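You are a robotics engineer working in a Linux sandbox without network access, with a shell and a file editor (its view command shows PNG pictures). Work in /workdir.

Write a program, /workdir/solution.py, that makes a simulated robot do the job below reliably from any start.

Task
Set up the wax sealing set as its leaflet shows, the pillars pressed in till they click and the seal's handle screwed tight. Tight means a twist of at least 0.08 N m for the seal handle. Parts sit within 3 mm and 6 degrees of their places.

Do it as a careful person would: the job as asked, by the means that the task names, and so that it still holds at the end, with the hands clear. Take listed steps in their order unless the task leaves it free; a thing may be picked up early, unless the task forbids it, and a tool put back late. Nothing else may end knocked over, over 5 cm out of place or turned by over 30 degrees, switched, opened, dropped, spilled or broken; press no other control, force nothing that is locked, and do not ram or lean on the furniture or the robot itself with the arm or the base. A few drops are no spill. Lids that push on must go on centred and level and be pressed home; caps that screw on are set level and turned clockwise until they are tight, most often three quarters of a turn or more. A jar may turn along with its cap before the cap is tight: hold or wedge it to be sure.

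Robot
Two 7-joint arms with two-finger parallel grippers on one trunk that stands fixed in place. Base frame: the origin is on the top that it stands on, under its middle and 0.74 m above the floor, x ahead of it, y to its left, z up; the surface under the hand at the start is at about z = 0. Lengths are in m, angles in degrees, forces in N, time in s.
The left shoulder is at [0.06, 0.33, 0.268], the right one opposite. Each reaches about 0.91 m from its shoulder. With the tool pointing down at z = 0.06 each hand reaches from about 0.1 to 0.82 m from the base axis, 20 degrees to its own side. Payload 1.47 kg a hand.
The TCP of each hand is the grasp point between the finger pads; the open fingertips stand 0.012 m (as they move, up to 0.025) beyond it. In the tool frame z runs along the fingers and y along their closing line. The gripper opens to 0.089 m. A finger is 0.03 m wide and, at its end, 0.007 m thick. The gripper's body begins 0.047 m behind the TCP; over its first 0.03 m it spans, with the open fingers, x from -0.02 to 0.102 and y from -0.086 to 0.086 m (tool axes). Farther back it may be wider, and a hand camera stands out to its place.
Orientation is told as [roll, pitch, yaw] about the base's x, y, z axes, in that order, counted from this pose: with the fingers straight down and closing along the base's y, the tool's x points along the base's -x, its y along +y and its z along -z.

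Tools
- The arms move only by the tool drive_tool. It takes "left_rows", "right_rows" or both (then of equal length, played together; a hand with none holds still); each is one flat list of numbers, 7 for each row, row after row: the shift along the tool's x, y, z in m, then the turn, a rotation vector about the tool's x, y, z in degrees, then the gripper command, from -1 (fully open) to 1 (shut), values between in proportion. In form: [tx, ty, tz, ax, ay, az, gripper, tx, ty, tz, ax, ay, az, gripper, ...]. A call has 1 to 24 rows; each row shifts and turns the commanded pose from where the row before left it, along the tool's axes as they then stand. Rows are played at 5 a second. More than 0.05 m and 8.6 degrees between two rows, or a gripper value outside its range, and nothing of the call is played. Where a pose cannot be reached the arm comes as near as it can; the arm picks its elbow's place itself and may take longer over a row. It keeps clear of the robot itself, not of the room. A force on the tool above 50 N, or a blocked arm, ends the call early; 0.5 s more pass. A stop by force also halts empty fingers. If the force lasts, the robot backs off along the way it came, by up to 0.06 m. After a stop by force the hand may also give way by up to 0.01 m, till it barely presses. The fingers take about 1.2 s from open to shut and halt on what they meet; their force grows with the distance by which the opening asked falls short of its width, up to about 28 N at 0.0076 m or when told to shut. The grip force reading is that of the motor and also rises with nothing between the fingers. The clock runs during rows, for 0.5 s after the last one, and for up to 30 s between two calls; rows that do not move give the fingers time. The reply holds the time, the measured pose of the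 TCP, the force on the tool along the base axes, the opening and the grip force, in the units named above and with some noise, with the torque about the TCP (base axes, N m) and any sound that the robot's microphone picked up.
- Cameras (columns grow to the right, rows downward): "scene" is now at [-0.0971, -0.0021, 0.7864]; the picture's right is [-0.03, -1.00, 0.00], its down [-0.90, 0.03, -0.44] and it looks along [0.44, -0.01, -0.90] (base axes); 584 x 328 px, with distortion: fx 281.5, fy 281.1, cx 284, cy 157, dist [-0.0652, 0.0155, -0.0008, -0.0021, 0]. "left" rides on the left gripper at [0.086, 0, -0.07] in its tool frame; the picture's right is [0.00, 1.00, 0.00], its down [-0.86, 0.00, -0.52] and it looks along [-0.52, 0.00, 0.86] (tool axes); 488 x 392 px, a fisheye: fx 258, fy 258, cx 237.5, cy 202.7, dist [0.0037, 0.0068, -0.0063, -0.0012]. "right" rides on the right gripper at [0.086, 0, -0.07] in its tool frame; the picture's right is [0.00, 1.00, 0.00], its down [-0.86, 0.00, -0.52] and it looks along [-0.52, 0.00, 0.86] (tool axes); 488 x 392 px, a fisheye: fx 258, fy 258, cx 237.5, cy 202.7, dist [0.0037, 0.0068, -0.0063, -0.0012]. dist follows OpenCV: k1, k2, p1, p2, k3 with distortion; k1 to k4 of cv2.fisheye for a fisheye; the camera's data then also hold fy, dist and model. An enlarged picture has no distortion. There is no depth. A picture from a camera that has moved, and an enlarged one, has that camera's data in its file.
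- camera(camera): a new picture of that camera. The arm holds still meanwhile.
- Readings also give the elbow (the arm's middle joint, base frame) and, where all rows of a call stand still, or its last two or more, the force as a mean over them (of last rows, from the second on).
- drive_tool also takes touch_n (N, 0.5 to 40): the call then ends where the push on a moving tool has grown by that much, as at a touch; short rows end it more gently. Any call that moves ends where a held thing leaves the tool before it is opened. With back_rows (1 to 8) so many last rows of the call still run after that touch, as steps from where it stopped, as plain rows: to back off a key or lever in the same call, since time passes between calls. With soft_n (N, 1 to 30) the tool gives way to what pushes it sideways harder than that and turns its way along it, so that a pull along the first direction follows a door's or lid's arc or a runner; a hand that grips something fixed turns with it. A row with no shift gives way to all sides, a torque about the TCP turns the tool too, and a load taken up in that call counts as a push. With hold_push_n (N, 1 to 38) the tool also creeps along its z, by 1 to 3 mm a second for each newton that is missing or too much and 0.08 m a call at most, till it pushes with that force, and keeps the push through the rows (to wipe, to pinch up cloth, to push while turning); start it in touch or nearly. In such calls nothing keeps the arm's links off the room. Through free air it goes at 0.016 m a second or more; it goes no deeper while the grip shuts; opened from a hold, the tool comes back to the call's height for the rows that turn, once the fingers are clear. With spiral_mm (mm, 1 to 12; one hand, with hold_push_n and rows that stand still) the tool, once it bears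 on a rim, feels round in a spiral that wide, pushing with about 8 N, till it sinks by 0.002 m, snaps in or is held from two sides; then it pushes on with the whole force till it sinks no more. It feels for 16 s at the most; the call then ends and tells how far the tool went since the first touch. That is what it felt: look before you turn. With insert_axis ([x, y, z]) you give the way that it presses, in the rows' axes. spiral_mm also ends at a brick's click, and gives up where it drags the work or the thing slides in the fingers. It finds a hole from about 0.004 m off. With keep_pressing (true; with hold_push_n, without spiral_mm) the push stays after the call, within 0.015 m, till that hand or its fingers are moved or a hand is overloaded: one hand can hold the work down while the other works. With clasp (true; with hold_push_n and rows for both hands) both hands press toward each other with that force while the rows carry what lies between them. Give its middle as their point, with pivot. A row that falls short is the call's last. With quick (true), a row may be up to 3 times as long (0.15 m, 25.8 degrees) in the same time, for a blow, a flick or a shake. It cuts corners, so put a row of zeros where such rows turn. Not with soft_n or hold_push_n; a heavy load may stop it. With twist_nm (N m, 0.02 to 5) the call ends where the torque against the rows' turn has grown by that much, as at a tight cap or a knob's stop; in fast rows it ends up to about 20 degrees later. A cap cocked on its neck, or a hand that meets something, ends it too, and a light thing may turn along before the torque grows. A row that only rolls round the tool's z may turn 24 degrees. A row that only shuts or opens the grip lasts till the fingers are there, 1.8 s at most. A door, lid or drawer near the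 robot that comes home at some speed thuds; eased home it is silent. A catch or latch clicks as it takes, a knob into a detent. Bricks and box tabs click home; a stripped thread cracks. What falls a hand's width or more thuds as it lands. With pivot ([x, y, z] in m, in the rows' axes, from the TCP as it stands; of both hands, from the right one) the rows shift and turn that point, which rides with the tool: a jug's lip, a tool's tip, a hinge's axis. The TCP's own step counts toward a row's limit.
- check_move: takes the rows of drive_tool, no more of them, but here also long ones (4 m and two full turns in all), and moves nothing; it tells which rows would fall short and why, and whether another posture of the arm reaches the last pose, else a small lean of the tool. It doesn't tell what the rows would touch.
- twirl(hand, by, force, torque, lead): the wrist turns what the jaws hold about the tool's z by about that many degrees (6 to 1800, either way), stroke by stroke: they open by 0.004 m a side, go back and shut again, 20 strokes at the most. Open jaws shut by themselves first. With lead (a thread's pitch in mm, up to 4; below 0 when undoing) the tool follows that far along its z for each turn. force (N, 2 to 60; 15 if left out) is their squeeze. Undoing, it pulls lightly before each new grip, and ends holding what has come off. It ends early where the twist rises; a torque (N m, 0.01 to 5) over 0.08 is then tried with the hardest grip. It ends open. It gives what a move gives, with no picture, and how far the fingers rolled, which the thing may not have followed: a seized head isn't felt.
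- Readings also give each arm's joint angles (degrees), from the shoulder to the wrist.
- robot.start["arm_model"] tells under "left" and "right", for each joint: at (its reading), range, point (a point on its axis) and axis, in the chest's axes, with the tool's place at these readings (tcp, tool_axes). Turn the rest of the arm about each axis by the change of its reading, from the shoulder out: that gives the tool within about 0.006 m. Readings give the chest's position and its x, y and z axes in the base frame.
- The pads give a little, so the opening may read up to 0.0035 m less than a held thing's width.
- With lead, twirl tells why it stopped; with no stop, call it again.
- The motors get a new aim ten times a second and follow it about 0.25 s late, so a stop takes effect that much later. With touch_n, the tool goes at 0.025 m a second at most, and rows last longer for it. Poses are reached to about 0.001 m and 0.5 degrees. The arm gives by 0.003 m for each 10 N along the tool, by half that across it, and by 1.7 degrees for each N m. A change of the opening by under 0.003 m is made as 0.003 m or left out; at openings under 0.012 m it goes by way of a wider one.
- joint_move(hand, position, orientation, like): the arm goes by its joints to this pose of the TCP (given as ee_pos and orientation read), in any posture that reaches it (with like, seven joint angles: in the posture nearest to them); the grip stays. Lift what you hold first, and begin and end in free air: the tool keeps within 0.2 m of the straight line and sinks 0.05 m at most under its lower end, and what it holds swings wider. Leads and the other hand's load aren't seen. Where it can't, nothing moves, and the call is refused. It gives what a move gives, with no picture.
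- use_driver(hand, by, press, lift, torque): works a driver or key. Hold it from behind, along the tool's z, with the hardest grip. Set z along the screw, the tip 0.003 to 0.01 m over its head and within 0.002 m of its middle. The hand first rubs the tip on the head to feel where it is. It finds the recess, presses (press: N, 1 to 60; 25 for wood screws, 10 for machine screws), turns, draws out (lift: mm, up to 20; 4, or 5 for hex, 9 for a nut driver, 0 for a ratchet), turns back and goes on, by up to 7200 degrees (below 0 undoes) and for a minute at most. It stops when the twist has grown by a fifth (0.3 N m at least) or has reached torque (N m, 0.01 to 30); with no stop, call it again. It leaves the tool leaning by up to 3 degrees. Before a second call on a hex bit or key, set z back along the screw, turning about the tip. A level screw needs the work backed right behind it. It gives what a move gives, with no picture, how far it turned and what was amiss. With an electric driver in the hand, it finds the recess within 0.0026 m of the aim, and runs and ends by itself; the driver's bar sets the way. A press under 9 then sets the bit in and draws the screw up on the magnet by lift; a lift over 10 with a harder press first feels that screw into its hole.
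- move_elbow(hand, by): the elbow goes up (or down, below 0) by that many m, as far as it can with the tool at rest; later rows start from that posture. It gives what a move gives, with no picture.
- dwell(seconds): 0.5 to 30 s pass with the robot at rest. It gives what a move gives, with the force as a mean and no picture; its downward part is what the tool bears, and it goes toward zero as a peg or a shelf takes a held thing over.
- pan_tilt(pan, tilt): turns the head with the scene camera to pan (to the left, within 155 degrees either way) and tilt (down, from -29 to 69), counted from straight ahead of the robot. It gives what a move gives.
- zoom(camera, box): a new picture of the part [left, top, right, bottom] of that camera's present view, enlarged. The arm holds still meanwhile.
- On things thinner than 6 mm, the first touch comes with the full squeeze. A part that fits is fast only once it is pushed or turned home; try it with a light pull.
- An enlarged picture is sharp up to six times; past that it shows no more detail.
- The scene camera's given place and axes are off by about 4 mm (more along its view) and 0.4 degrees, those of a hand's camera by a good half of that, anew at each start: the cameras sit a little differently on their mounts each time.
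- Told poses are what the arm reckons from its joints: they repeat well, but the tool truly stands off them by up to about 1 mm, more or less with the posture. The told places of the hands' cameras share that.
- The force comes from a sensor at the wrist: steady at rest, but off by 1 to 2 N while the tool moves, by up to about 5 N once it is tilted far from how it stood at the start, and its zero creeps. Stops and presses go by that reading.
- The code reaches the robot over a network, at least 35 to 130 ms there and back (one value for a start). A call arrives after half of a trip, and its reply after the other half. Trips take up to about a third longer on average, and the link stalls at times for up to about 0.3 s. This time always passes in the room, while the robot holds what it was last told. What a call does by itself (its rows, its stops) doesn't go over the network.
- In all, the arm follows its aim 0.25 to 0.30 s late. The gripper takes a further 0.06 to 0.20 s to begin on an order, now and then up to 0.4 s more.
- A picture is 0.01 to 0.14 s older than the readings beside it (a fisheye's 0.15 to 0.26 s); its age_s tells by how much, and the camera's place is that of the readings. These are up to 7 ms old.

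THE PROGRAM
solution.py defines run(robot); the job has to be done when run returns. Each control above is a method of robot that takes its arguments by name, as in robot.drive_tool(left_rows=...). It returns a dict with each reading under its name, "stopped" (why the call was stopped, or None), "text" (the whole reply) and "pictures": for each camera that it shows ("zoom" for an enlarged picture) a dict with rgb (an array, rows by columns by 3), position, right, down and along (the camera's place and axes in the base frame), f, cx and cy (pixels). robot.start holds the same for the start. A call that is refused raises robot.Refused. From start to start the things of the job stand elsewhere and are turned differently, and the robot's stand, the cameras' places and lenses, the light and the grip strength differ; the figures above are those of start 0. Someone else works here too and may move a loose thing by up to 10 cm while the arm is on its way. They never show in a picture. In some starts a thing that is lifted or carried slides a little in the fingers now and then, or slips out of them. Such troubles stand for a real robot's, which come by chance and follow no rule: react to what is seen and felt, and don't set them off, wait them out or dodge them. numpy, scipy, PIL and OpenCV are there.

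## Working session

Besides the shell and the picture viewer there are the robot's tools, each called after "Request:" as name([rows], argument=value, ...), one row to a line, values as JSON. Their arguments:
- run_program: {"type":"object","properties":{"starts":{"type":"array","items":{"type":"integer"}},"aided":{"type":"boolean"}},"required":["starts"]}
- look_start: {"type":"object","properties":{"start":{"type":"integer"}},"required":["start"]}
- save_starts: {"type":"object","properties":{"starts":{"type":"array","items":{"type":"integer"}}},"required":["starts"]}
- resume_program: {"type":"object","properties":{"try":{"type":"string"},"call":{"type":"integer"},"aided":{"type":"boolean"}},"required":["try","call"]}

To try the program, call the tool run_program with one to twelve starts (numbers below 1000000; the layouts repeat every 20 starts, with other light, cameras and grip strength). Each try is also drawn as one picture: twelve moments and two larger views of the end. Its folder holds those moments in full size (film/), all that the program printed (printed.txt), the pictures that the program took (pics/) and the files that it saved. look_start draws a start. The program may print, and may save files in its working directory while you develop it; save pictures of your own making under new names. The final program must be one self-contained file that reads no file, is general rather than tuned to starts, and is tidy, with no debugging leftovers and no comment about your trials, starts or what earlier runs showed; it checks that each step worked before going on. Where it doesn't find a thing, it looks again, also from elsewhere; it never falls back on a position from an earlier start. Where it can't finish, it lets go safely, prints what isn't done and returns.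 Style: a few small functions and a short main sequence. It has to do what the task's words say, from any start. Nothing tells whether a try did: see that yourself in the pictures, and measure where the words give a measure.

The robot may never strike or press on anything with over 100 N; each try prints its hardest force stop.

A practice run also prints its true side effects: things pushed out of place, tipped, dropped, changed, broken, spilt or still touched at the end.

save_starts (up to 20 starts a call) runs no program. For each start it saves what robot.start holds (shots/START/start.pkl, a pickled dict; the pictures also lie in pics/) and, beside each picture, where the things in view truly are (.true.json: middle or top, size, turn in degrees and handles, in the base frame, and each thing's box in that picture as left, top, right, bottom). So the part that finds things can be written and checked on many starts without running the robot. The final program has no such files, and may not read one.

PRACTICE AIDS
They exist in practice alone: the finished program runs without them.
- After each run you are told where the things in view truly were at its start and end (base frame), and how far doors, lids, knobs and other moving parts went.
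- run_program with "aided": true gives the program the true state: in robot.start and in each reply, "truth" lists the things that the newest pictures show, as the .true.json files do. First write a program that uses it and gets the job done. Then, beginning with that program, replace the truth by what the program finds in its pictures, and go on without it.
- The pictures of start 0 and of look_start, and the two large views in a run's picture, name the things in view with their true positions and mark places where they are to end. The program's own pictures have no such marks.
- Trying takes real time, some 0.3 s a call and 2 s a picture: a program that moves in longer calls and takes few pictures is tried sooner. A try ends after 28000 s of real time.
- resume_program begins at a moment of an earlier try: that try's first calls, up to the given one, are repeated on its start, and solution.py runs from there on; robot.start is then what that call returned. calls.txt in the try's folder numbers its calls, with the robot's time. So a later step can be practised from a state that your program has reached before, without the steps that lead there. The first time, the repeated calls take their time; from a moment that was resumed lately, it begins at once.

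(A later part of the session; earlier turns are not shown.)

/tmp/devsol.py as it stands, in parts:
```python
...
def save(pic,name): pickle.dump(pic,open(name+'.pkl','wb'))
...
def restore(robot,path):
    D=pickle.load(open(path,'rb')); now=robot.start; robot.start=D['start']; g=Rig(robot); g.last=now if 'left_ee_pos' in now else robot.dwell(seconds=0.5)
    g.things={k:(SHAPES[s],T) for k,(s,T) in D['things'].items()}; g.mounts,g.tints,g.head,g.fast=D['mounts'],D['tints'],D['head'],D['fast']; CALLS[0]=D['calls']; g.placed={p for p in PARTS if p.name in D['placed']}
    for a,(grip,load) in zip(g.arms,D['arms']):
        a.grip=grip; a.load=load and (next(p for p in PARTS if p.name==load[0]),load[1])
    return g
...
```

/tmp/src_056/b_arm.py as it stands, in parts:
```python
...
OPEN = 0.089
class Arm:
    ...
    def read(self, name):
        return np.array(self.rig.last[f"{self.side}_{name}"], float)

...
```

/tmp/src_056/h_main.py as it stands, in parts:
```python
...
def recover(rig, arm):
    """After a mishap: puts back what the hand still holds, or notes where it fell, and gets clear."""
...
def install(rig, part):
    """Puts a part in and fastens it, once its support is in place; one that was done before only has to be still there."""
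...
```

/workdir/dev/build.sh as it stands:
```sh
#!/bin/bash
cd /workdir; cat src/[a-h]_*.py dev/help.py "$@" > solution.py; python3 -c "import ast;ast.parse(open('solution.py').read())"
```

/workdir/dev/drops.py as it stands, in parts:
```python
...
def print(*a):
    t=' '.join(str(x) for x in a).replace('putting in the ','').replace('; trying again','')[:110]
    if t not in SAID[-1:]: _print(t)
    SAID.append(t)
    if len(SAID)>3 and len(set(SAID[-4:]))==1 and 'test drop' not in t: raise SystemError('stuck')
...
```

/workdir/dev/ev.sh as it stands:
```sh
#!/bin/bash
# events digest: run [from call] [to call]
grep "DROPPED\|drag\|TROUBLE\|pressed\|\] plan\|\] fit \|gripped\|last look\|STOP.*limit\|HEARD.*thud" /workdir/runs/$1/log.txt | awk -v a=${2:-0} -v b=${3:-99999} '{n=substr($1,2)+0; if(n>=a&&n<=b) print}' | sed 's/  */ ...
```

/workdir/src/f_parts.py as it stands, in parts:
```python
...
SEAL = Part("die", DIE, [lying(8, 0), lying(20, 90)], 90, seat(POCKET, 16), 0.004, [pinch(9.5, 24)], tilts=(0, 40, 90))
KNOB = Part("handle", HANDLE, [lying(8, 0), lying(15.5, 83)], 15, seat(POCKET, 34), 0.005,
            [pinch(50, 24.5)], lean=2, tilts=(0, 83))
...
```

```bash
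cd /workdir; ls dev; grep -l restore dev/*.py; for f in $(grep -l "restore(robot" dev/*.py | grep -v help); do echo "== $f"; cat $f; done | head -80; sed -n '494,506p' runs/056_start76/calls.txt; cat dev/wary.py
```

```text
base.py
build.sh
col.py
col2.py
col3.py
collect.py
collect2.py
drops.py
ed.py
ev.sh
final.sh
help.py
last.py
lg.sh
m.png
m1.py
m2.png
m2.py
m3.py
mont.py
none.py
off.py
p.py
rig0.py
sg.sh
shp.py
shp2.py
sol_018.py
t1.py
t10.py
t11.py
t12.py
t13.py
t14.py
t15.py
t2.py
t3.py
t4.py
t5.py
t6.py
t7.py
t8.py
t9.py
toss.py
toss2.py
u1.py
u10.py
u11.py
u12.py
u13.py
u2.py
u3.py
u4.py
u5.py
u6.py
u7.py
u8.py
u9.py
viz.py
wary.py
x.py
dev/drops.py
dev/help.py
dev/m2.py
dev/off.py
== dev/drops.py
# test harness: lets go of the first carries of some parts on the way
import os
_drive=Arm.drive
HR=np.random.default_rng(int(time.time()*1000)%100000+os.getpid())
def drive(self,path):
    if self.load and DROP.get(self.load[0].name,0)>0 and len(path)>2 and np.hypot(*(path[-1]-path[0])[:2,3])>0.03:
        DROP[self.load[0].name]-=1
        k=int(HR.integers(0,max(1,len(path)*0.8)))
        rows,last=[],self.tool
        for i,T in enumerate((path+[path[-1]]*4)[:min(k+4,24)]):
            st=inverse(last)@T; rows+=[*st[:3,3],*np.degrees(rotvec(st[:3,:3])),self.grip if i<k else 1-2*(self.span+0.008)/OPEN]; last=T
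        self.grip=rows[-1]
        self.rig.call('drive_tool',**{self.side+'_rows':[float(v) for v in rows]})
        note('DROPPED',self.load[0].name,self.read('ee_pos'))
        raise Trouble('test drop')
    return _drive(self,path)
Arm.drive=drive
_print=print; SAID=[]
def print(*a):
    t=' '.join(str(x) for x in a).replace('putting in the ','').replace('; trying again','')[:110]
    if t not in SAID[-1:]: _print(t)
    SAID.append(t)
    if len(SAID)>3 and len(set(SAID[-4:]))==1 and 'test drop' not in t: raise SystemError('stuck')
if ORDER:
    def run(robot):
        rig=restore(robot,RESUME) if RESUME else Rig(robot)
        try:
            if not RESUME: persist(rig, lambda: get_bearings(rig), "finding the set")
            for part in ORDER: install(rig,part)
            print('all done')
        except (Trouble,SystemError) as t: _print('gave up',t)
== dev/m2.py

RESUME=('/workdir/runs/020_start0/ck_291.pkl',5)
def run(robot):
    t0=time.process_time()
    if RESUME: g=restore(robot,RESUME[0])
    else:
        g=Rig(robot); get_bearings(g); note('bearings',time.process_time()-t0,{k:mm(v[1]) for k,v in g.things.items()})
    for part in PARTS[RESUME[1] if RESUME else 0:]:
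        checkpoint(g,part.name)
        for attempt in range(4):
            t0=time.process_time(); T=locate(g,part); note('==',part.name,mm(T),round(angle(T[:3,2],Z),1),'seat',mm(inverse(g.place_of(FOOT.name)@part.seat)@T),round(time.process_time()-t0,1))
            if seated(g,part,T):
                if part in PILLARS: press(g,part)
                break
            t0=time.process_time(); m=plan(g,part,T,[]); note('plan',m.arm.side,m.final,mm(m.grasp),deg(m.grasp@pose(R=DOWN)),m.opening,mm(m.goal),round(time.process_time()-t0,1))
            pick(g,part,m); lower(g,part,m); arm=m.arm; say(arm,'down')
            if part is KNOB and m.final:
                checkpoint(g,'before twirl')
                r=g.call('twirl',hand=arm.side,by=720,force=20,torque=0.12,lead=0.8); note(r['text']); arm.grip=1-2*float(arm.read('grip_width'))/OPEN
            let_go(g,arm)
    for a in g.arms: g.park(a)
494 1496.4 s drive_tool
495 1502.9 s drive_tool
496 1504.3 s joint_move
497 1519.1 s drive_tool
498 1521.3 s drive_tool
499 1538.7 s drive_tool
500 1540.3 s joint_move
501 1544.0 s drive_tool
502 1544.1 s zoom
503 1549.2 s drive_tool
504 1550.4 s drive_tool
505 1550.4 s zoom
506 1567.1 s drive_tool

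Rig.wary=property(lambda self: True, lambda self,v: None)
```

```bash
cd /workdir; cat > dev/resume.py <<'P'

RESUME='/workdir/runs/056_start76/ck_403.pkl'
def run(robot):
    rig=restore(robot,RESUME)
    for arm in rig.arms: arm.grip=1-2*float(arm.read('grip_width'))/OPEN
    try:
        for part in (SEAL,KNOB): install(rig,part)
        print('all done')
    except Trouble as t: print('gave up',t)
    for arm in rig.arms:
        with suppress(Trouble): recover(rig,arm)
P
dev/build.sh dev/resume.py
```

```text
(no output)
```

Request:
resume_program(try="056_start76", call=497)

```text
start 76: the program ran to its end; ended at 1968 s after 172 calls; force stops 0; side effects: none; picture: runs/057_start76/film.png
truly, at the start (base frame, m): slate foot middle [0.263, 0.052, 0.018], turned -21.0 degrees; tea light middle [0.344, 0.375, 0.013], turned 124.0 degrees; stove plate middle [0.207, 0.287, 0.02], turned -90.0 degrees; melting spoon middle [0.304, -0.147, 0.023], turned -90.0 degrees; seal die middle [0.164, -0.246, 0.02], turned 152.0 degrees; brass pillar middle [0.307, 0.323, 0.046], turned -90.0 degrees; brass pillar middle [0.307, 0.278, 0.046], turned -90.0 degrees; brass pillar middle [0.306, 0.233, 0.046], turned -90.0 degrees; brass pillar middle [0.306, 0.188, 0.046], turned -90.0 degrees; seal handle middle [0.362, -0.197, 0.017], turned -22.0 degrees; sealing leaflet middle [0.508, 0.068, 0.133], turned -91.0 degrees; sealing project board middle [0.245, 0.053, 0.012], turned -90.0 degrees; painting cloth middle [0.261, 0.557, 0.02], its own corners [[0.243, 0.554, 0.001], [0.202, 0.476, 0.007], [0.306, 0.527, 0.001], [0.355, 0.663, 0.018]], 29% lying open
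truly, at the end (base frame, m): slate foot middle [0.263, 0.052, 0.018], turned -21.0 degrees; tea light middle [0.232, 0.064, 0.031], turned -157.0 degrees; stove plate middle [0.231, 0.064, 0.08], turned -21.0 degrees; melting spoon middle [0.194, 0.078, 0.083], turned 159.0 degrees; seal die middle [0.317, 0.031, 0.036], turned 160.0 degrees; brass pillar middle [0.208, 0.093, 0.052], turned -96.0 degrees; brass pillar middle [0.268, 0.07, 0.052], turned -91.0 degrees; brass pillar middle [0.254, 0.035, 0.052], turned 79.0 degrees; brass pillar middle [0.195, 0.058, 0.052], turned -97.0 degrees; seal handle middle [0.317, 0.031, 0.071], turned 175.0 degrees; painting cloth middle [0.261, 0.557, 0.02], its own corners [[0.243, 0.554, 0.001], [0.202, 0.476, 0.007], [0.306, 0.527, 0.001], [0.355, 0.663, 0.018]], 29% lying open
all done
```

```bash
cd /workdir; dev/ev.sh 057_start76
```

```text
[415] fit die [164.9 -244.6 -6.3] 0.0 0.0
[430] fit die [248.4 -28.6 26.7] 138.0 0.73
[430] plantime 15
[430] plan left False [-18.7 0. -4.8] [-0. -127.5 -0.] 0.024 0.01 [219.2 -61.9 19.9]
[435] last look [-0.4 0.4 0.3] 0.84 1.0
[439] gripped [0.2478, -0.0167, 0.0427] w 0.024 F [0.1, 0.2, 0.3]
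[452] fit die [218.7 -61.6 20.] 89.0 0.8
[452] plantime 9
[452] plan left False [-16.6 0. 24.8] [0. -75. 0.] 0.024 0.018 [217.2 -58.3 15.6]
[455] last look [-0. 0. -0.4] 0.74 1.0
[459] gripped [0.2068, -0.0415, 0.0366] w 0.024 F [0.5, 0.5, 0.2]
[471] fit die [218. -60.9 8.6] 0.0 0.63
[471] plan left True [0. 0. 31.5] [0. 0. 180.] 0.024 0.018 [317.1 30.3 23.9]
[474] last look [-0.3 0. -0.] 0.73 1.0
[478] gripped [0.2179, -0.0611, 0.0391] w 0.024 F [0.0, 0.4, 0.0]
[500] fit die [316.6 30.7 24.3] 0.0 0.8
[507] fit handle [391.1 -210. 7.4] 72.2 0.7
[511] fit die [316.9 30.2 23.8] 0.0 0.79
[511] plan right False [-18.1 0. 57.3] [0. -45. 0.] 0.0245 0.018 [213.5 -51.9 7.9]
[514] last look [0. -0.2 0.1] 0.7 1.0
[518] gripped [0.3456, -0.191, 0.042] w 0.0248 F [-0.4, 0.0, 1.0]
[536] fit handle [213.3 -52.3 8.3] 0.0 0.77
[540] fit die [316.6 31.1 23.8] 0.0 0.73
[540] plan left True [0. 0. 65.] [-0. -0. -135.] 0.0245 0.018 [317.1 30.3 41.9]
[544] last look [-0. -0.3 -0.] 0.78 1.0
[548] gripped [0.2135, -0.0522, 0.0737] w 0.0248 F [0.1, 0.6, 0.1]
[573] fit handle [317.1 31.4 38.7] 0.0 0.73
```

```bash
cd /workdir; dev/build.sh dev/none.py; (timeout 560 python3 dev/t10.py 0 1 2 3 4 5 6 7 8 9 > /tmp/t10a.txt & timeout 560 python3 dev/t10.py 10 11 12 13 14 15 16 17 18 19 > /tmp/t10b.txt; wait); cat /tmp/t10a.txt /tmp/t10b.txt; dev/final.sh; cp solution.py /tmp/final_058.py; rm -rf /tmp/src_058; cp -r src /tmp/src_058; grep -n -i -E "note\(|say\(|checkpoint|pickle|open\(|truth|trial|start [0-9]" solution.py
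```

```text
0 sp:r4/7b5 di:l7/7b3 ha:l38/45b7>l0/0b10
1 te:l0/0b5(2s) sp:r8/7b10 di:r38/38b5>l0/0b3 ha:r16/17b5(3s)>r30/52b7>l0/0b10
2 te:l6/22b5(9s)>l0/0b5 sp:r4/0b5 di:l29/7b3 ha:l7/7b10(3s)>l46/38b5>r0/0b10
3 te:r8/7b3(4s) st:r7/7b7 sp:r4/4b10p3(6s)>r18/23b3 di:l15/15b5>l7/7b3 ha:l38/45b7(6s)>r0/0b10
4 sp:r4/3b10p3(5s)>r4/0b5 di:l8/7b3 ha:l9/22b7(3s)>r38/45b7>r0/0b10
5 st:r15/15b7 sp:r4/3b10p3(4s)>r4/0b5 ha:l38/45b7>l0/0b10
6 st:r7/7b7 sp:r5/7b10 ha:l30/52b7>r0/0b10
7 te:l22/0b5 di:l23/23b5(2s)>r0/0b3 ha:l20/53b10>r0/0b10
8 te:l17/0b5(3s) di:l3/23b5(2s)>l0/0b3 ha:r15/15b7(3s)>l38/45b7>r0/0b10
9 te:l26/38b7(13s)>l0/0b5 sp:r20/37b1.5g10p1(9s) di:l23/23b3g5(6s)>r0/0b3 ha:r15/15b7(4s)>r30/53b7>r0/0b10
10 te:l15/0b5g10(2s) sp:r4/0b5 ha:l38/45b7>r0/0b10
11 te:r0/0b5(2s) sp:r10/10b10 di:r38/38b5(2s)>l0/0b3 ha:r38/45b7>l0/0b10
12 sp:l15/15b10 di:r37/7b3 ha:l40/45b5g10>r0/0b10
13 pi:l7/7b10 pi:l7/7b10 st:r23/23b7 di:l15/15b5(2s)>r7/7b3 ha:r23/60b7>r0/0b10
14 sp:r4/0b5 ha:r47/38b5g10>r0/0b10
15 te:l38/38b7(6s)>l0/0b5 sp:r12/12b5 ha:r47/38b5g10>l0/0b10
16 te:l16/0b5(4s) st:r15/15b7 sp:r7/7b10g10 di:r38/38b5>l0/0b3 ha:l27/45b10>l0/0b10
17 sp:r4/0b5 di:r7/7b3 ha:r38/53b3g10>r0/0b10
18 te:l21/0b5(3s) sp:r5/0b5g10 ha:l27/60b3>r0/0b10
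19 sp:r3/3b7g10p3(5s)>l3/7b5 di:l7/7b3 ha:l33/53b5g10>l0/0b10
undefined set()
unused {'run', '__init__', '_'}
unused attrs set()
allowed {'turns'}
near {'turns'}
1428 lines; longest 125 over 125: 0
```

Request:
run_program(starts=[80,82,84,85,86,87,88,89,96,90])

```text
start 80: the program ran to its end; ended at 1199 s after 613 calls; force stops 0; side effects: none; picture: runs/058_start80/film.png
truly, at the start (base frame, m): slate foot middle [0.27, 0.006, 0.018], turned -92.0 degrees; tea light middle [0.174, -0.065, 0.016], turned 78.0 degrees; stove plate middle [0.257, 0.241, 0.02], turned -92.0 degrees; melting spoon middle [0.394, -0.027, 0.015], turned 100.0 degrees; seal die middle [0.198, -0.214, 0.02], turned -129.0 degrees; brass pillar middle [0.357, 0.274, 0.046], turned -92.0 degrees; brass pillar middle [0.356, 0.229, 0.046], turned -92.0 degrees; brass pillar middle [0.355, 0.184, 0.046], turned -92.0 degrees; brass pillar middle [0.354, 0.139, 0.046], turned -92.0 degrees; seal handle middle [0.212, -0.288, 0.019], turned 165.0 degrees; sealing leaflet middle [0.558, 0.049, 0.133], turned -89.0 degrees; sealing project board middle [0.29, 0.006, 0.012], turned -92.0 degrees; painting cloth middle [0.311, 0.507, 0.02], its own corners [[0.293, 0.504, 0.001], [0.252, 0.426, 0.007], [0.356, 0.477, 0.001], [0.405, 0.613, 0.018]], 29% lying open
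truly, at the end (base frame, m): slate foot middle [0.27, 0.006, 0.018], turned -92.0 degrees; tea light middle [0.271, 0.04, 0.031], turned 170.0 degrees; stove plate middle [0.271, 0.04, 0.08], turned -92.0 degrees; melting spoon middle [0.271, 0.08, 0.083], turned 89.0 degrees; seal die middle [0.269, -0.052, 0.036], turned 90.0 degrees; brass pillar middle [0.289, 0.008, 0.052], turned -88.0 degrees; brass pillar middle [0.253, 0.073, 0.052], turned -171.0 degrees; brass pillar middle [0.291, 0.072, 0.052], turned -10.0 degrees; brass pillar middle [0.251, 0.009, 0.052], turned -98.0 degrees; seal handle middle [0.269, -0.052, 0.071], turned -81.0 degrees; painting cloth middle [0.311, 0.507, 0.02], its own corners [[0.293, 0.504, 0.001], [0.252, 0.426, 0.007], [0.356, 0.477, 0.001], [0.405, 0.613, 0.018]], 29% lying open
putting in the handle: the right hand was stopped: stopped in row 5 (right hand): the held thing left the tool; the commanded pose is now the measured one; trying again
The set stands as its leaflet shows.

start 82: the program ran to its end; ended at 1452 s after 718 calls; force stops 0; side effects: none; picture: runs/058_start82/film.png
truly, at the start (base frame, m): slate foot middle [0.303, 0.017, 0.018], turned 141.0 degrees; tea light middle [0.162, -0.035, 0.013], turned -47.0 degrees; stove plate middle [0.254, 0.26, 0.02], turned -90.0 degrees; melting spoon middle [0.338, -0.187, 0.015], turned -46.0 degrees; seal die middle [0.312, -0.301, 0.015], turned -153.0 degrees; brass pillar middle [0.354, 0.296, 0.046], turned -90.0 degrees; brass pillar middle [0.354, 0.251, 0.046], turned -90.0 degrees; brass pillar middle [0.354, 0.206, 0.046], turned -90.0 degrees; brass pillar middle [0.354, 0.161, 0.046], turned -90.0 degrees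; seal handle middle [0.219, -0.201, 0.019], turned -29.0 degrees; sealing leaflet middle [0.534, 0.008, 0.133], turned -92.0 degrees; sealing project board middle [0.294, 0.026, 0.012], turned -90.0 degrees; painting cloth middle [0.311, 0.507, 0.02], its own corners [[0.293, 0.504, 0.001], [0.252, 0.426, 0.007], [0.356, 0.477, 0.001], [0.405, 0.613, 0.018]], 29% lying open
truly, at the end (base frame, m): slate foot middle [0.303, 0.017, 0.018], turned 141.0 degrees; tea light middle [0.33, -0.005, 0.031], turned 85.0 degrees; stove plate middle [0.33, -0.004, 0.08], turned 141.0 degrees; melting spoon middle [0.361, -0.029, 0.083], turned -38.0 degrees; seal die middle [0.258, 0.053, 0.036], turned -127.0 degrees; brass pillar middle [0.317, 0.03, 0.052], turned -86.0 degrees; brass pillar middle [0.293, 0.001, 0.052], turned -91.0 degrees; brass pillar middle [0.342, -0.04, 0.052], turned -84.0 degrees; brass pillar middle [0.366, -0.01, 0.052], turned -86.0 degrees; seal handle middle [0.258, 0.053, 0.071], turned -76.0 degrees; painting cloth middle [0.311, 0.507, 0.02], its own corners [[0.293, 0.504, 0.001], [0.252, 0.426, 0.007], [0.356, 0.477, 0.001], [0.405, 0.613, 0.018]], 29% lying open
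putting in the handle: joint_move was refused: it found no way there; nothing moved; trying again
The set stands as its leaflet shows.

start 84: the program ran to its end; ended at 1463 s after 688 calls; force stops 0; side effects: none; picture: runs/058_start84/film.png
truly, at the start (base frame, m): slate foot middle [0.288, 0.031, 0.018], turned -77.0 degrees; tea light middle [0.398, 0.253, 0.016], turned -165.0 degrees; stove plate middle [0.254, 0.26, 0.02], turned -90.0 degrees; melting spoon middle [0.392, -0.172, 0.015], turned 95.0 degrees; seal die middle [0.219, -0.227, 0.02], turned 114.0 degrees; brass pillar middle [0.354, 0.296, 0.046], turned -90.0 degrees; brass pillar middle [0.354, 0.251, 0.046], turned -90.0 degrees; brass pillar middle [0.354, 0.206, 0.046], turned -90.0 degrees; brass pillar middle [0.354, 0.161, 0.046], turned -90.0 degrees; seal handle middle [0.166, -0.06, 0.015], turned -120.0 degrees; sealing leaflet middle [0.539, -0.058, 0.133], turned -93.0 degrees; sealing project board middle [0.294, 0.026, 0.012], turned -90.0 degrees; painting cloth middle [0.311, 0.507, 0.02], its own corners [[0.293, 0.504, 0.001], [0.252, 0.426, 0.007], [0.356, 0.477, 0.001], [0.406, 0.613, 0.018]], 29% lying open
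truly, at the end (base frame, m): slate foot middle [0.288, 0.031, 0.018], turned -77.0 degrees; tea light middle [0.28, 0.064, 0.031], turned 169.0 degrees; stove plate middle [0.28, 0.064, 0.08], turned 103.0 degrees; melting spoon middle [0.272, 0.104, 0.083], turned 103.0 degrees; seal die middle [0.301, -0.025, 0.036], turned 13.0 degrees; brass pillar middle [0.306, 0.037, 0.052], turned -89.0 degrees; brass pillar middle [0.269, 0.029, 0.052], turned -98.0 degrees; brass pillar middle [0.255, 0.091, 0.052], turned -92.0 degrees; brass pillar middle [0.291, 0.1, 0.052], turned -177.0 degrees; seal handle middle [0.301, -0.025, 0.071], turned -35.0 degrees; painting cloth middle [0.311, 0.507, 0.02], its own corners [[0.293, 0.504, 0.001], [0.252, 0.426, 0.007], [0.356, 0.477, 0.001], [0.406, 0.613, 0.018]], 29% lying open
putting in the spoon: the spoon has shifted in the fingers; trying again
The set stands as its leaflet shows.

start 85: the program ran to its end; ended at 1260 s after 607 calls; force stops 0; side effects: none; picture: runs/058_start85/film.png
truly, at the start (base frame, m): slate foot middle [0.288, 0.094, 0.018], turned -9.0 degrees; tea light middle [0.234, 0.197, 0.016], turned -85.0 degrees; stove plate middle [0.254, 0.31, 0.02], turned -90.0 degrees; melting spoon middle [0.374, -0.134, 0.015], turned 170.0 degrees; seal die middle [0.204, -0.096, 0.02], turned -9.0 degrees; brass pillar middle [0.354, 0.346, 0.046], turned -90.0 degrees; brass pillar middle [0.354, 0.301, 0.046], turned -90.0 degrees; brass pillar middle [0.354, 0.256, 0.046], turned -90.0 degrees; brass pillar middle [0.354, 0.211, 0.046], turned -90.0 degrees; seal handle middle [0.18, -0.041, 0.019], turned -89.0 degrees; sealing leaflet middle [0.548, 0.063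, 0.133], turned -90.0 degrees; painting cloth middle [0.311, 0.557, 0.02], its own corners [[0.293, 0.554, 0.001], [0.252, 0.476, 0.007], [0.356, 0.527, 0.001], [0.405, 0.663, 0.018]], 29% lying open; sealing project board middle [0.294, 0.076, 0.012], turned -90.0 degrees; address label middle [0.287, 0.782, 0.075], turned -90.0 degrees; label feeder middle [0.325, 0.782, 0.038], turned -90.0 degrees
truly, at the end (base frame, m): slate foot middle [0.288, 0.094, 0.018], turned -9.0 degrees; tea light middle [0.255, 0.1, 0.031], turned -59.0 degrees; stove plate middle [0.254, 0.1, 0.08], turned 171.0 degrees; melting spoon middle [0.215, 0.106, 0.083], turned 171.0 degrees; seal die middle [0.345, 0.085, 0.036], turned -8.0 degrees; brass pillar middle [0.289, 0.113, 0.052], turned -78.0 degrees; brass pillar middle [0.226, 0.123, 0.052], turned -173.0 degrees; brass pillar middle [0.283, 0.076, 0.052], turned 5.0 degrees; brass pillar middle [0.22, 0.086, 0.052], turned -90.0 degrees; seal handle middle [0.345, 0.085, 0.071], turned -10.0 degrees; painting cloth middle [0.311, 0.557, 0.02], its own corners [[0.293, 0.554, 0.001], [0.252, 0.476, 0.007], [0.356, 0.527, 0.001], [0.405, 0.663, 0.018]], 29% lying open
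putting in the tea light: the fingers missed the tea light; trying again
The set stands as its leaflet shows.

start 86: the program ran to its end; ended at 5946 s after 2849 calls; force stops 0; side effects: none; picture: runs/058_start86/film.png
truly, at the start (base frame, m): slate foot middle [0.272, -0.008, 0.018], turned 90.0 degrees; tea light middle [0.244, 0.158, 0.016], turned -90.0 degrees; stove plate middle [0.243, 0.252, 0.02], turned -90.0 degrees; melting spoon middle [0.352, -0.182, 0.026], turned -161.0 degrees; seal die middle [0.33, -0.287, 0.02], turned 57.0 degrees; brass pillar middle [0.343, 0.289, 0.046], turned -90.0 degrees; brass pillar middle [0.343, 0.244, 0.046], turned -90.0 degrees; brass pillar middle [0.343, 0.199, 0.046], turned -90.0 degrees; brass pillar middle [0.344, 0.154, 0.046], turned -90.0 degrees; seal handle middle [0.2, -0.207, 0.019], turned 177.0 degrees; sealing leaflet middle [0.548, -0.042, 0.133], turned -94.0 degrees; sealing project board middle [0.284, 0.018, 0.012], turned -90.0 degrees
truly, at the end (base frame, m): slate foot middle [0.275, -0.009, 0.018], turned 89.0 degrees; tea light middle [0.274, -0.043, 0.031], turned 178.0 degrees; stove plate middle [0.247, 0.248, 0.02], turned -91.0 degrees; melting spoon middle [0.358, -0.182, 0.025], turned -154.0 degrees; seal die middle [0.332, -0.286, 0.02], turned 56.0 degrees; brass pillar middle [0.294, -0.011, 0.052], turned 100.0 degrees; brass pillar middle [0.224, 0.717, 0.006], turned -145.0 degrees; brass pillar middle [0.293, -0.075, 0.052], turned -92.0 degrees; brass pillar middle [0.255, -0.075, 0.052], turned 79.0 degrees; seal handle middle [0.2, -0.205, 0.019], turned 127.0 degrees; painting cloth middle [0.311, 0.507, 0.02], its own corners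 [[0.293, 0.504, 0.001], [0.252, 0.426, 0.007], [0.356, 0.477, 0.001], [0.406, 0.613, 0.018]], 29% lying open
putting in the pillar 3: the left hand was stopped: stopped in row 4 (left hand): the held thing left the tool; the commanded pose is now the measured one; trying again
putting in the pillar 4: the pillar 4 is nowhere to be seen; trying again
putting in the pillar 4: the pillar 4 is nowhere to be seen; trying again
putting in the pillar 4: the pillar 4 is nowhere to be seen; trying again
putting in the pillar 4: the pillar 4 is nowhere to be seen; trying again
putting in the pillar 4: the pillar 4 is nowhere to be seen; trying again
putting in the pillar 4: the pillar 4 is nowhere to be seen; trying again
putting in the pillar 4: the pillar 4 is nowhere to be seen; trying again
putting in the pillar 4: the pillar 4 is nowhere to be seen; trying again
putting in the pillar 4: the pillar 4 is nowhere to be seen; trying again
putting in the pillar 4: the pillar 4 is nowhere to be seen; trying again
putting in the pillar 4: the pillar 4 is nowhere to be seen; trying again
putting in the pillar 4: the pillar 4 is nowhere to be seen; trying again
putting in the pillar 4: the pillar 4 is nowhere to be seen; trying again
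putting in the pillar 4: the pillar 4 is nowhere to be seen; trying again
putting in the pillar 4: the pillar 4 is nowhere to be seen; trying again
putting in the pillar 4: the pillar 4 is nowhere to be seen; trying again
Gave up: putting in the pillar 4 did not work out. Not done: pillar 4, stove plate, spoon, die, handle.

start 87: the program ran to its end; ended at 1305 s after 637 calls; force stops 0; side effects: none; picture: runs/058_start87/film.png
truly, at the start (base frame, m): slate foot middle [0.359, -0.031, 0.018], turned 76.0 degrees; tea light middle [0.35, 0.285, 0.014], turned -93.0 degrees; stove plate middle [0.25, 0.201, 0.02], turned -89.0 degrees; melting spoon middle [0.359, -0.231, 0.023], turned -89.0 degrees; seal die middle [0.205, -0.322, 0.02], turned -153.0 degrees; brass pillar middle [0.349, 0.239, 0.046], turned -89.0 degrees; brass pillar middle [0.35, 0.194, 0.046], turned -89.0 degrees; brass pillar middle [0.351, 0.149, 0.046], turned -89.0 degrees; brass pillar middle [0.352, 0.104, 0.046], turned -89.0 degrees; seal handle middle [0.317, -0.345, 0.017], turned -47.0 degrees; sealing leaflet middle [0.537, 0.021, 0.133], turned -91.0 degrees; sealing project board middle [0.295, -0.032, 0.012], turned -89.0 degrees; painting cloth middle [0.311, 0.457, 0.02], its own corners [[0.293, 0.454, 0.001], [0.252, 0.376, 0.007], [0.356, 0.427, 0.001], [0.405, 0.563, 0.018]], 29% lying open
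truly, at the end (base frame, m): slate foot middle [0.359, -0.031, 0.018], turned 76.0 degrees; tea light middle [0.351, -0.064, 0.031], turned -2.0 degrees; stove plate middle [0.351, -0.064, 0.08], turned -104.0 degrees; melting spoon middle [0.341, -0.103, 0.083], turned -104.0 degrees; seal die middle [0.373, 0.026, 0.036], turned -13.0 degrees; brass pillar middle [0.377, -0.037, 0.052], turned -95.0 degrees; brass pillar middle [0.325, -0.09, 0.052], turned -170.0 degrees; brass pillar middle [0.361, -0.099, 0.052], turned -94.0 degrees; brass pillar middle [0.34, -0.028, 0.052], turned 8.0 degrees; seal handle middle [0.373, 0.026, 0.071], turned -42.0 degrees; painting cloth middle [0.311, 0.457, 0.02], its own corners [[0.293, 0.454, 0.001], [0.252, 0.376, 0.007], [0.356, 0.427, 0.001], [0.405, 0.563, 0.018]], 29% lying open
putting in the spoon: the spoon has shifted in the fingers; trying again
The set stands as its leaflet shows.

start 88: the program ran to its end; ended at 1239 s after 586 calls; force stops 0; side effects: none; picture: runs/058_start88/film.png
truly, at the start (base frame, m): slate foot middle [0.324, -0.024, 0.018], turned -90.0 degrees; tea light middle [0.312, 0.298, 0.013], turned -151.0 degrees; stove plate middle [0.304, 0.21, 0.02], turned -90.0 degrees; melting spoon middle [0.404, -0.224, 0.023], turned -90.0 degrees; seal die middle [0.211, -0.11, 0.016], turned -119.0 degrees; brass pillar middle [0.404, 0.246, 0.046], turned -90.0 degrees; brass pillar middle [0.404, 0.201, 0.046], turned -90.0 degrees; brass pillar middle [0.404, 0.156, 0.046], turned -90.0 degrees; brass pillar middle [0.404, 0.111, 0.046], turned -90.0 degrees; seal handle middle [0.289, -0.412, 0.011], turned -124.0 degrees; sealing leaflet middle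 [0.591, -0.049, 0.133], turned -90.0 degrees; sealing project board middle [0.344, -0.024, 0.012], turned -90.0 degrees; painting cloth middle [0.361, 0.457, 0.02], its own corners [[0.343, 0.454, 0.001], [0.302, 0.376, 0.007], [0.406, 0.427, 0.001], [0.456, 0.563, 0.018]], 29% lying open
truly, at the end (base frame, m): slate foot middle [0.324, -0.023, 0.018], turned -89.0 degrees; tea light middle [0.323, 0.011, 0.031], turned 122.0 degrees; stove plate middle [0.323, 0.011, 0.08], turned 90.0 degrees; melting spoon middle [0.323, 0.051, 0.083], turned 91.0 degrees; seal die middle [0.325, -0.082, 0.036], turned -179.0 degrees; brass pillar middle [0.305, -0.021, 0.052], turned -74.0 degrees; brass pillar middle [0.342, 0.043, 0.052], turned -92.0 degrees; brass pillar middle [0.304, 0.043, 0.052], turned 83.0 degrees; brass pillar middle [0.343, -0.021, 0.052], turned -119.0 degrees; seal handle middle [0.325, -0.082, 0.071], turned 48.0 degrees; painting cloth middle [0.361, 0.457, 0.02], its own corners [[0.343, 0.454, 0.001], [0.302, 0.376, 0.007], [0.406, 0.427, 0.001], [0.456, 0.563, 0.018]], 29% lying open
The set stands as its leaflet shows.

start 89: the program ran to its end; ended at 1401 s after 659 calls; force stops 0; side effects: none; picture: runs/058_start89/film.png
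truly, at the start (base frame, m): slate foot middle [0.297, -0.146, 0.018], turned 67.0 degrees; tea light middle [0.108, -0.172, 0.012], turned 127.0 degrees; stove plate middle [0.204, 0.11, 0.02], turned -90.0 degrees; melting spoon middle [0.372, -0.319, 0.009], turned -93.0 degrees; seal die middle [0.202, -0.318, 0.02], turned 99.0 degrees; brass pillar middle [0.304, 0.146, 0.046], turned -90.0 degrees; brass pillar middle [0.304, 0.101, 0.046], turned -90.0 degrees; brass pillar middle [0.304, 0.056, 0.046], turned -90.0 degrees; brass pillar middle [0.304, 0.011, 0.046], turned -90.0 degrees; seal handle middle [0.236, -0.476, 0.011], turned 141.0 degrees; sealing leaflet middle [0.519, -0.089, 0.133], turned -91.0 degrees; sealing project board middle [0.244, -0.124, 0.012], turned -90.0 degrees; painting cloth middle [0.261, 0.357, 0.02], its own corners [[0.243, 0.354, 0.001], [0.202, 0.276, 0.007], [0.306, 0.327, 0.001], [0.355, 0.463, 0.018]], 29% lying open
truly, at the end (base frame, m): slate foot middle [0.297, -0.146, 0.018], turned 67.0 degrees; tea light middle [0.283, -0.177, 0.031], turned -144.0 degrees; stove plate middle [0.284, -0.177, 0.08], turned -113.0 degrees; melting spoon middle [0.268, -0.214, 0.083], turned -113.0 degrees; seal die middle [0.32, -0.092, 0.036], turned 67.0 degrees; brass pillar middle [0.289, -0.214, 0.052], turned -90.0 degrees; brass pillar middle [0.279, -0.14, 0.052], turned -90.0 degrees; brass pillar middle [0.314, -0.155, 0.052], turned -86.0 degrees; brass pillar middle [0.254, -0.199, 0.052], turned -78.0 degrees; seal handle middle [0.32, -0.092, 0.071], turned 119.0 degrees; painting cloth middle [0.261, 0.357, 0.02], its own corners [[0.243, 0.354, 0.001], [0.202, 0.276, 0.007], [0.306, 0.327, 0.001],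 [0.355, 0.463, 0.018]], 29% lying open; address label middle [0.237, 0.582, 0.075], turned -90.0 degrees; label feeder middle [0.275, 0.582, 0.038], turned -90.0 degrees; sealing leaflet middle [0.519, -0.089, 0.133], turned -91.0 degrees
putting in the die: the right hand was stopped: stopped in row 4 (right hand): the held thing left the tool; the commanded pose is now the measured one; trying again
The set stands as its leaflet shows.

start 96: the program ran to its end; ended at 1126 s after 556 calls; force stops 0; side effects: none; picture: runs/058_start96/film.png
truly, at the start (base frame, m): slate foot middle [0.263, 0.052, 0.018], turned -21.0 degrees; tea light middle [0.344, 0.375, 0.013], turned 124.0 degrees; stove plate middle [0.207, 0.287, 0.02], turned -90.0 degrees; melting spoon middle [0.304, -0.147, 0.023], turned -90.0 degrees; seal die middle [0.164, -0.247, 0.02], turned 152.0 degrees; brass pillar middle [0.307, 0.323, 0.046], turned -90.0 degrees; brass pillar middle [0.307, 0.278, 0.046], turned -90.0 degrees; brass pillar middle [0.306, 0.233, 0.046], turned -90.0 degrees; brass pillar middle [0.306, 0.188, 0.046], turned -90.0 degrees; seal handle middle [0.362, -0.197, 0.017], turned -22.0 degrees; sealing leaflet middle [0.508, 0.068, 0.133], turned -91.0 degrees; painting cloth middle [0.261, 0.557, 0.02], its own corners [[0.243, 0.554, 0.001], [0.202, 0.476, 0.007], [0.306, 0.527, 0.001], [0.356, 0.663, 0.018]], 29% lying open; sealing project board middle [0.245, 0.053, 0.012], turned -90.0 degrees
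truly, at the end (base frame, m): slate foot middle [0.263, 0.052, 0.018], turned -21.0 degrees; tea light middle [0.231, 0.065, 0.031], turned 28.0 degrees; stove plate middle [0.232, 0.064, 0.08], turned -21.0 degrees; melting spoon middle [0.195, 0.079, 0.083], turned 160.0 degrees; seal die middle [0.318, 0.031, 0.036], turned 159.0 degrees; brass pillar middle [0.255, 0.035, 0.052], turned -166.0 degrees; brass pillar middle [0.208, 0.093, 0.052], turned -105.0 degrees; brass pillar middle [0.268, 0.07, 0.052], turned -91.0 degrees; brass pillar middle [0.195, 0.058, 0.052], turned 76.0 degrees; seal handle middle [0.318, 0.031, 0.071], turned -6.0 degrees; painting cloth middle [0.261, 0.557, 0.02], its own corners [[0.243, 0.554, 0.001], [0.202, 0.476, 0.007], [0.306, 0.527, 0.001], [0.356, 0.663, 0.018]], 29% lying open
The set stands as its leaflet shows.

start 90: the program ran to its end; ended at 1126 s after 539 calls; force stops 0; side effects: none; picture: runs/058_start90/film.png
truly, at the start (base frame, m): slate foot middle [0.326, -0.04, 0.018], turned -88.0 degrees; tea light middle [0.404, 0.286, 0.013], turned -140.0 degrees; stove plate middle [0.3, 0.193, 0.02], turned -88.0 degrees; melting spoon middle [0.453, 0.015, 0.015], turned 81.0 degrees; seal die middle [0.254, -0.187, 0.02], turned -113.0 degrees; brass pillar middle [0.399, 0.232, 0.046], turned -88.0 degrees; brass pillar middle [0.4, 0.187, 0.046], turned -88.0 degrees; brass pillar middle [0.401, 0.142, 0.046], turned -88.0 degrees; brass pillar middle [0.402, 0.097, 0.046], turned -88.0 degrees; seal handle middle [0.304, -0.214, 0.019], turned -147.0 degrees; sealing project board middle [0.346, -0.039, 0.012], turned -88.0 degrees; sealing leaflet middle [0.609,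 0.023, 0.133], turned -87.0 degrees; painting cloth middle [0.361, 0.457, 0.02], its own corners [[0.343, 0.454, 0.001], [0.302, 0.376, 0.007], [0.406, 0.427, 0.001], [0.455, 0.563, 0.018]], 29% lying open
truly, at the end (base frame, m): slate foot middle [0.326, -0.04, 0.018], turned -89.0 degrees; tea light middle [0.325, -0.006, 0.031], turned -48.0 degrees; stove plate middle [0.325, -0.006, 0.08], turned 92.0 degrees; melting spoon middle [0.325, 0.034, 0.083], turned 91.0 degrees; seal die middle [0.327, -0.098, 0.036], turned -177.0 degrees; brass pillar middle [0.343, 0.026, 0.052], turned -145.0 degrees; brass pillar middle [0.305, 0.026, 0.052], turned -72.0 degrees; brass pillar middle [0.307, -0.038, 0.052], turned 104.0 degrees; brass pillar middle [0.345, -0.037, 0.052], turned -28.0 degrees; seal handle middle [0.327, -0.098, 0.071], turned -18.0 degrees; painting cloth middle [0.361, 0.457, 0.02], its own corners [[0.343, 0.454, 0.001], [0.302, 0.376, 0.007], [0.406, 0.427, 0.001], [0.455, 0.563, 0.018]], 29% lying open
The set stands as its leaflet shows.
```

View /workdir/runs/058_start86/film.png

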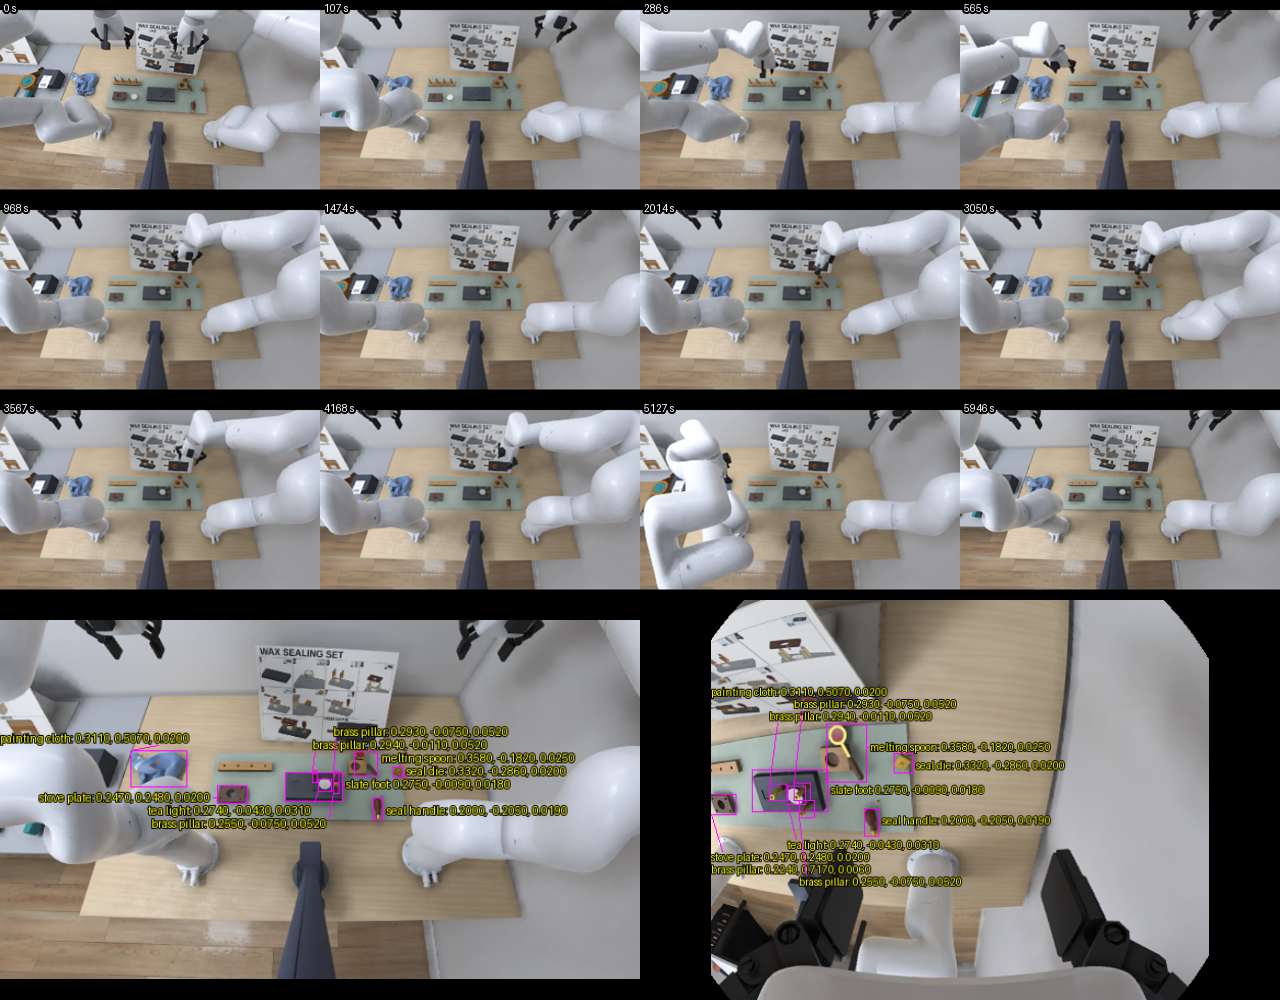

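```bash
cd /workdir; ls runs/058_start86 runs/058_start86/film; ls runs/058_start86/pics | wc -l; ls runs/058_start86/pics | head -120 | grep png | tr '\n' ' '; cmp solution.py /tmp/final_058.py && echo same
```

```text
runs/058_start86:
calls.txt
film
film.png
pics
printed.txt
solution.py

runs/058_start86/film:
00_0s.png
01_107s.png
02_286s.png
03_565s.png
04_968s.png
05_1474s.png
06_2014s.png
07_3050s.png
08_3567s.png
09_4168s.png
10_5127s.png
11_5946s.png
1756
000_left.png 000_right.png 000_scene.png 011_scene.png 012_zoom.png 013_zoom.png 014_zoom.png 015_zoom.png 016_zoom.png 017_zoom.png 019_zoom.png 020_zoom.png 021_zoom.png 029_zoom.png 032_zoom.png 034_zoom.png 047_zoom.png 050_zoom.png 055_zoom.png 061_zoom.png 062_zoom.png 063_zoom.png 064_zoom.png 070_zoom.png 074_zoom.png 078_zoom.png 089_zoom.png 090_zoom.png 091_zoom.png 092_zoom.png 096_zoom.png 097_zoom.png 098_zoom.png 1001_zoom.png 1007_zoom.png 100_zoom.png 1010_zoom.png 1014_zoom.png 1015_zoom.png 1016_zoom.png 1017_zoom.png 1020_zoom.png 1022_zoom.png 1026_zoom.png 1028_zoom.png 1030_zoom.png 1031_zoom.png 1032_zoom.png 1033_zoom.png 1036_zoom.png 1038_zoom.png 1040_zoom.png 1042_zoom.png 1044_zoom.png 1047_zoom.png 1049_zoom.png 1052_zoom.png 1054_zoom.png 1057_zoom.png 1059_zoom.png same
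```

```bash
cd /workdir; python3 - <<'P'
from PIL import Image
a=Image.open('runs/058_start86/film/03_565s.png'); print(a.size)
w,h=a.size
b=Image.open('runs/058_start86/film/00_0s.png')
box=(0,int(h*.2),int(w*.45),int(h*.85))
o=Image.new('RGB',(1500,620))
for i,im in enumerate((b,a)):
    o.paste(im.crop(box).resize((750,620),Image.LANCZOS),(750*i,0))
o.save('/tmp/a.png')
P
grep -n "" runs/058_start86/calls.txt | sed -n '195,260p' | awk '{print $1,$2,$4}' | tr '\n' ';' | cut -c1-2500
```

```text
(640, 400)
195:195 342.7 drive_tool;196:196 343.9 drive_tool;197:197 345.1 drive_tool;198:198 346.4 drive_tool;199:199 347.6 drive_tool;200:200 348.8 drive_tool;201:201 350.1 drive_tool;202:202 351.3 drive_tool;203:203 353.5 drive_tool;204:204 355.6 drive_tool;205:205 356.8 joint_move;206:206 358.7 drive_tool;207:207 360.7 drive_tool;208:208 360.8 zoom;209:209 364.4 drive_tool;210:210 364.5 zoom;211:211 369.6 drive_tool;212:212 371.0 drive_tool;213:213 371.1 zoom;214:214 372.8 drive_tool;215:215 376.6 drive_tool;216:216 378.1 drive_tool;217:217 379.7 drive_tool;218:218 381.0 drive_tool;219:219 384.1 drive_tool;220:220 386.1 drive_tool;221:221 389.5 drive_tool;222:222 391.0 joint_move;223:223 392.4 drive_tool;224:224 392.5 zoom;225:225 398.3 drive_tool;226:226 400.9 drive_tool;227:227 401.0 zoom;228:228 412.6 drive_tool;229:229 417.6 drive_tool;230:230 417.7 zoom;231:231 421.4 drive_tool;232:232 421.5 zoom;233:233 429.8 drive_tool;234:234 429.9 zoom;235:235 436.4 drive_tool;236:236 438.5 drive_tool;237:237 438.5 zoom;238:238 448.7 drive_tool;239:239 449.9 drive_tool;240:240 451.2 drive_tool;241:241 451.2 zoom;242:242 451.5 zoom;243:243 451.7 zoom;244:244 452.0 zoom;245:245 456.2 drive_tool;246:246 457.5 drive_tool;247:247 457.5 zoom;248:248 461.8 drive_tool;249:249 461.8 zoom;250:250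 481.7 drive_tool;251:251 483.5 drive_tool;252:252 489.0 drive_tool;253:253 489.1 zoom;254:254 490.8 drive_tool;255:255 494.7 drive_tool;256:256 496.1 drive_tool;257:257 497.7 drive_tool;258:258 499.4 drive_tool;259:259 501.1 drive_tool;260:260 506.6 drive_tool;
```

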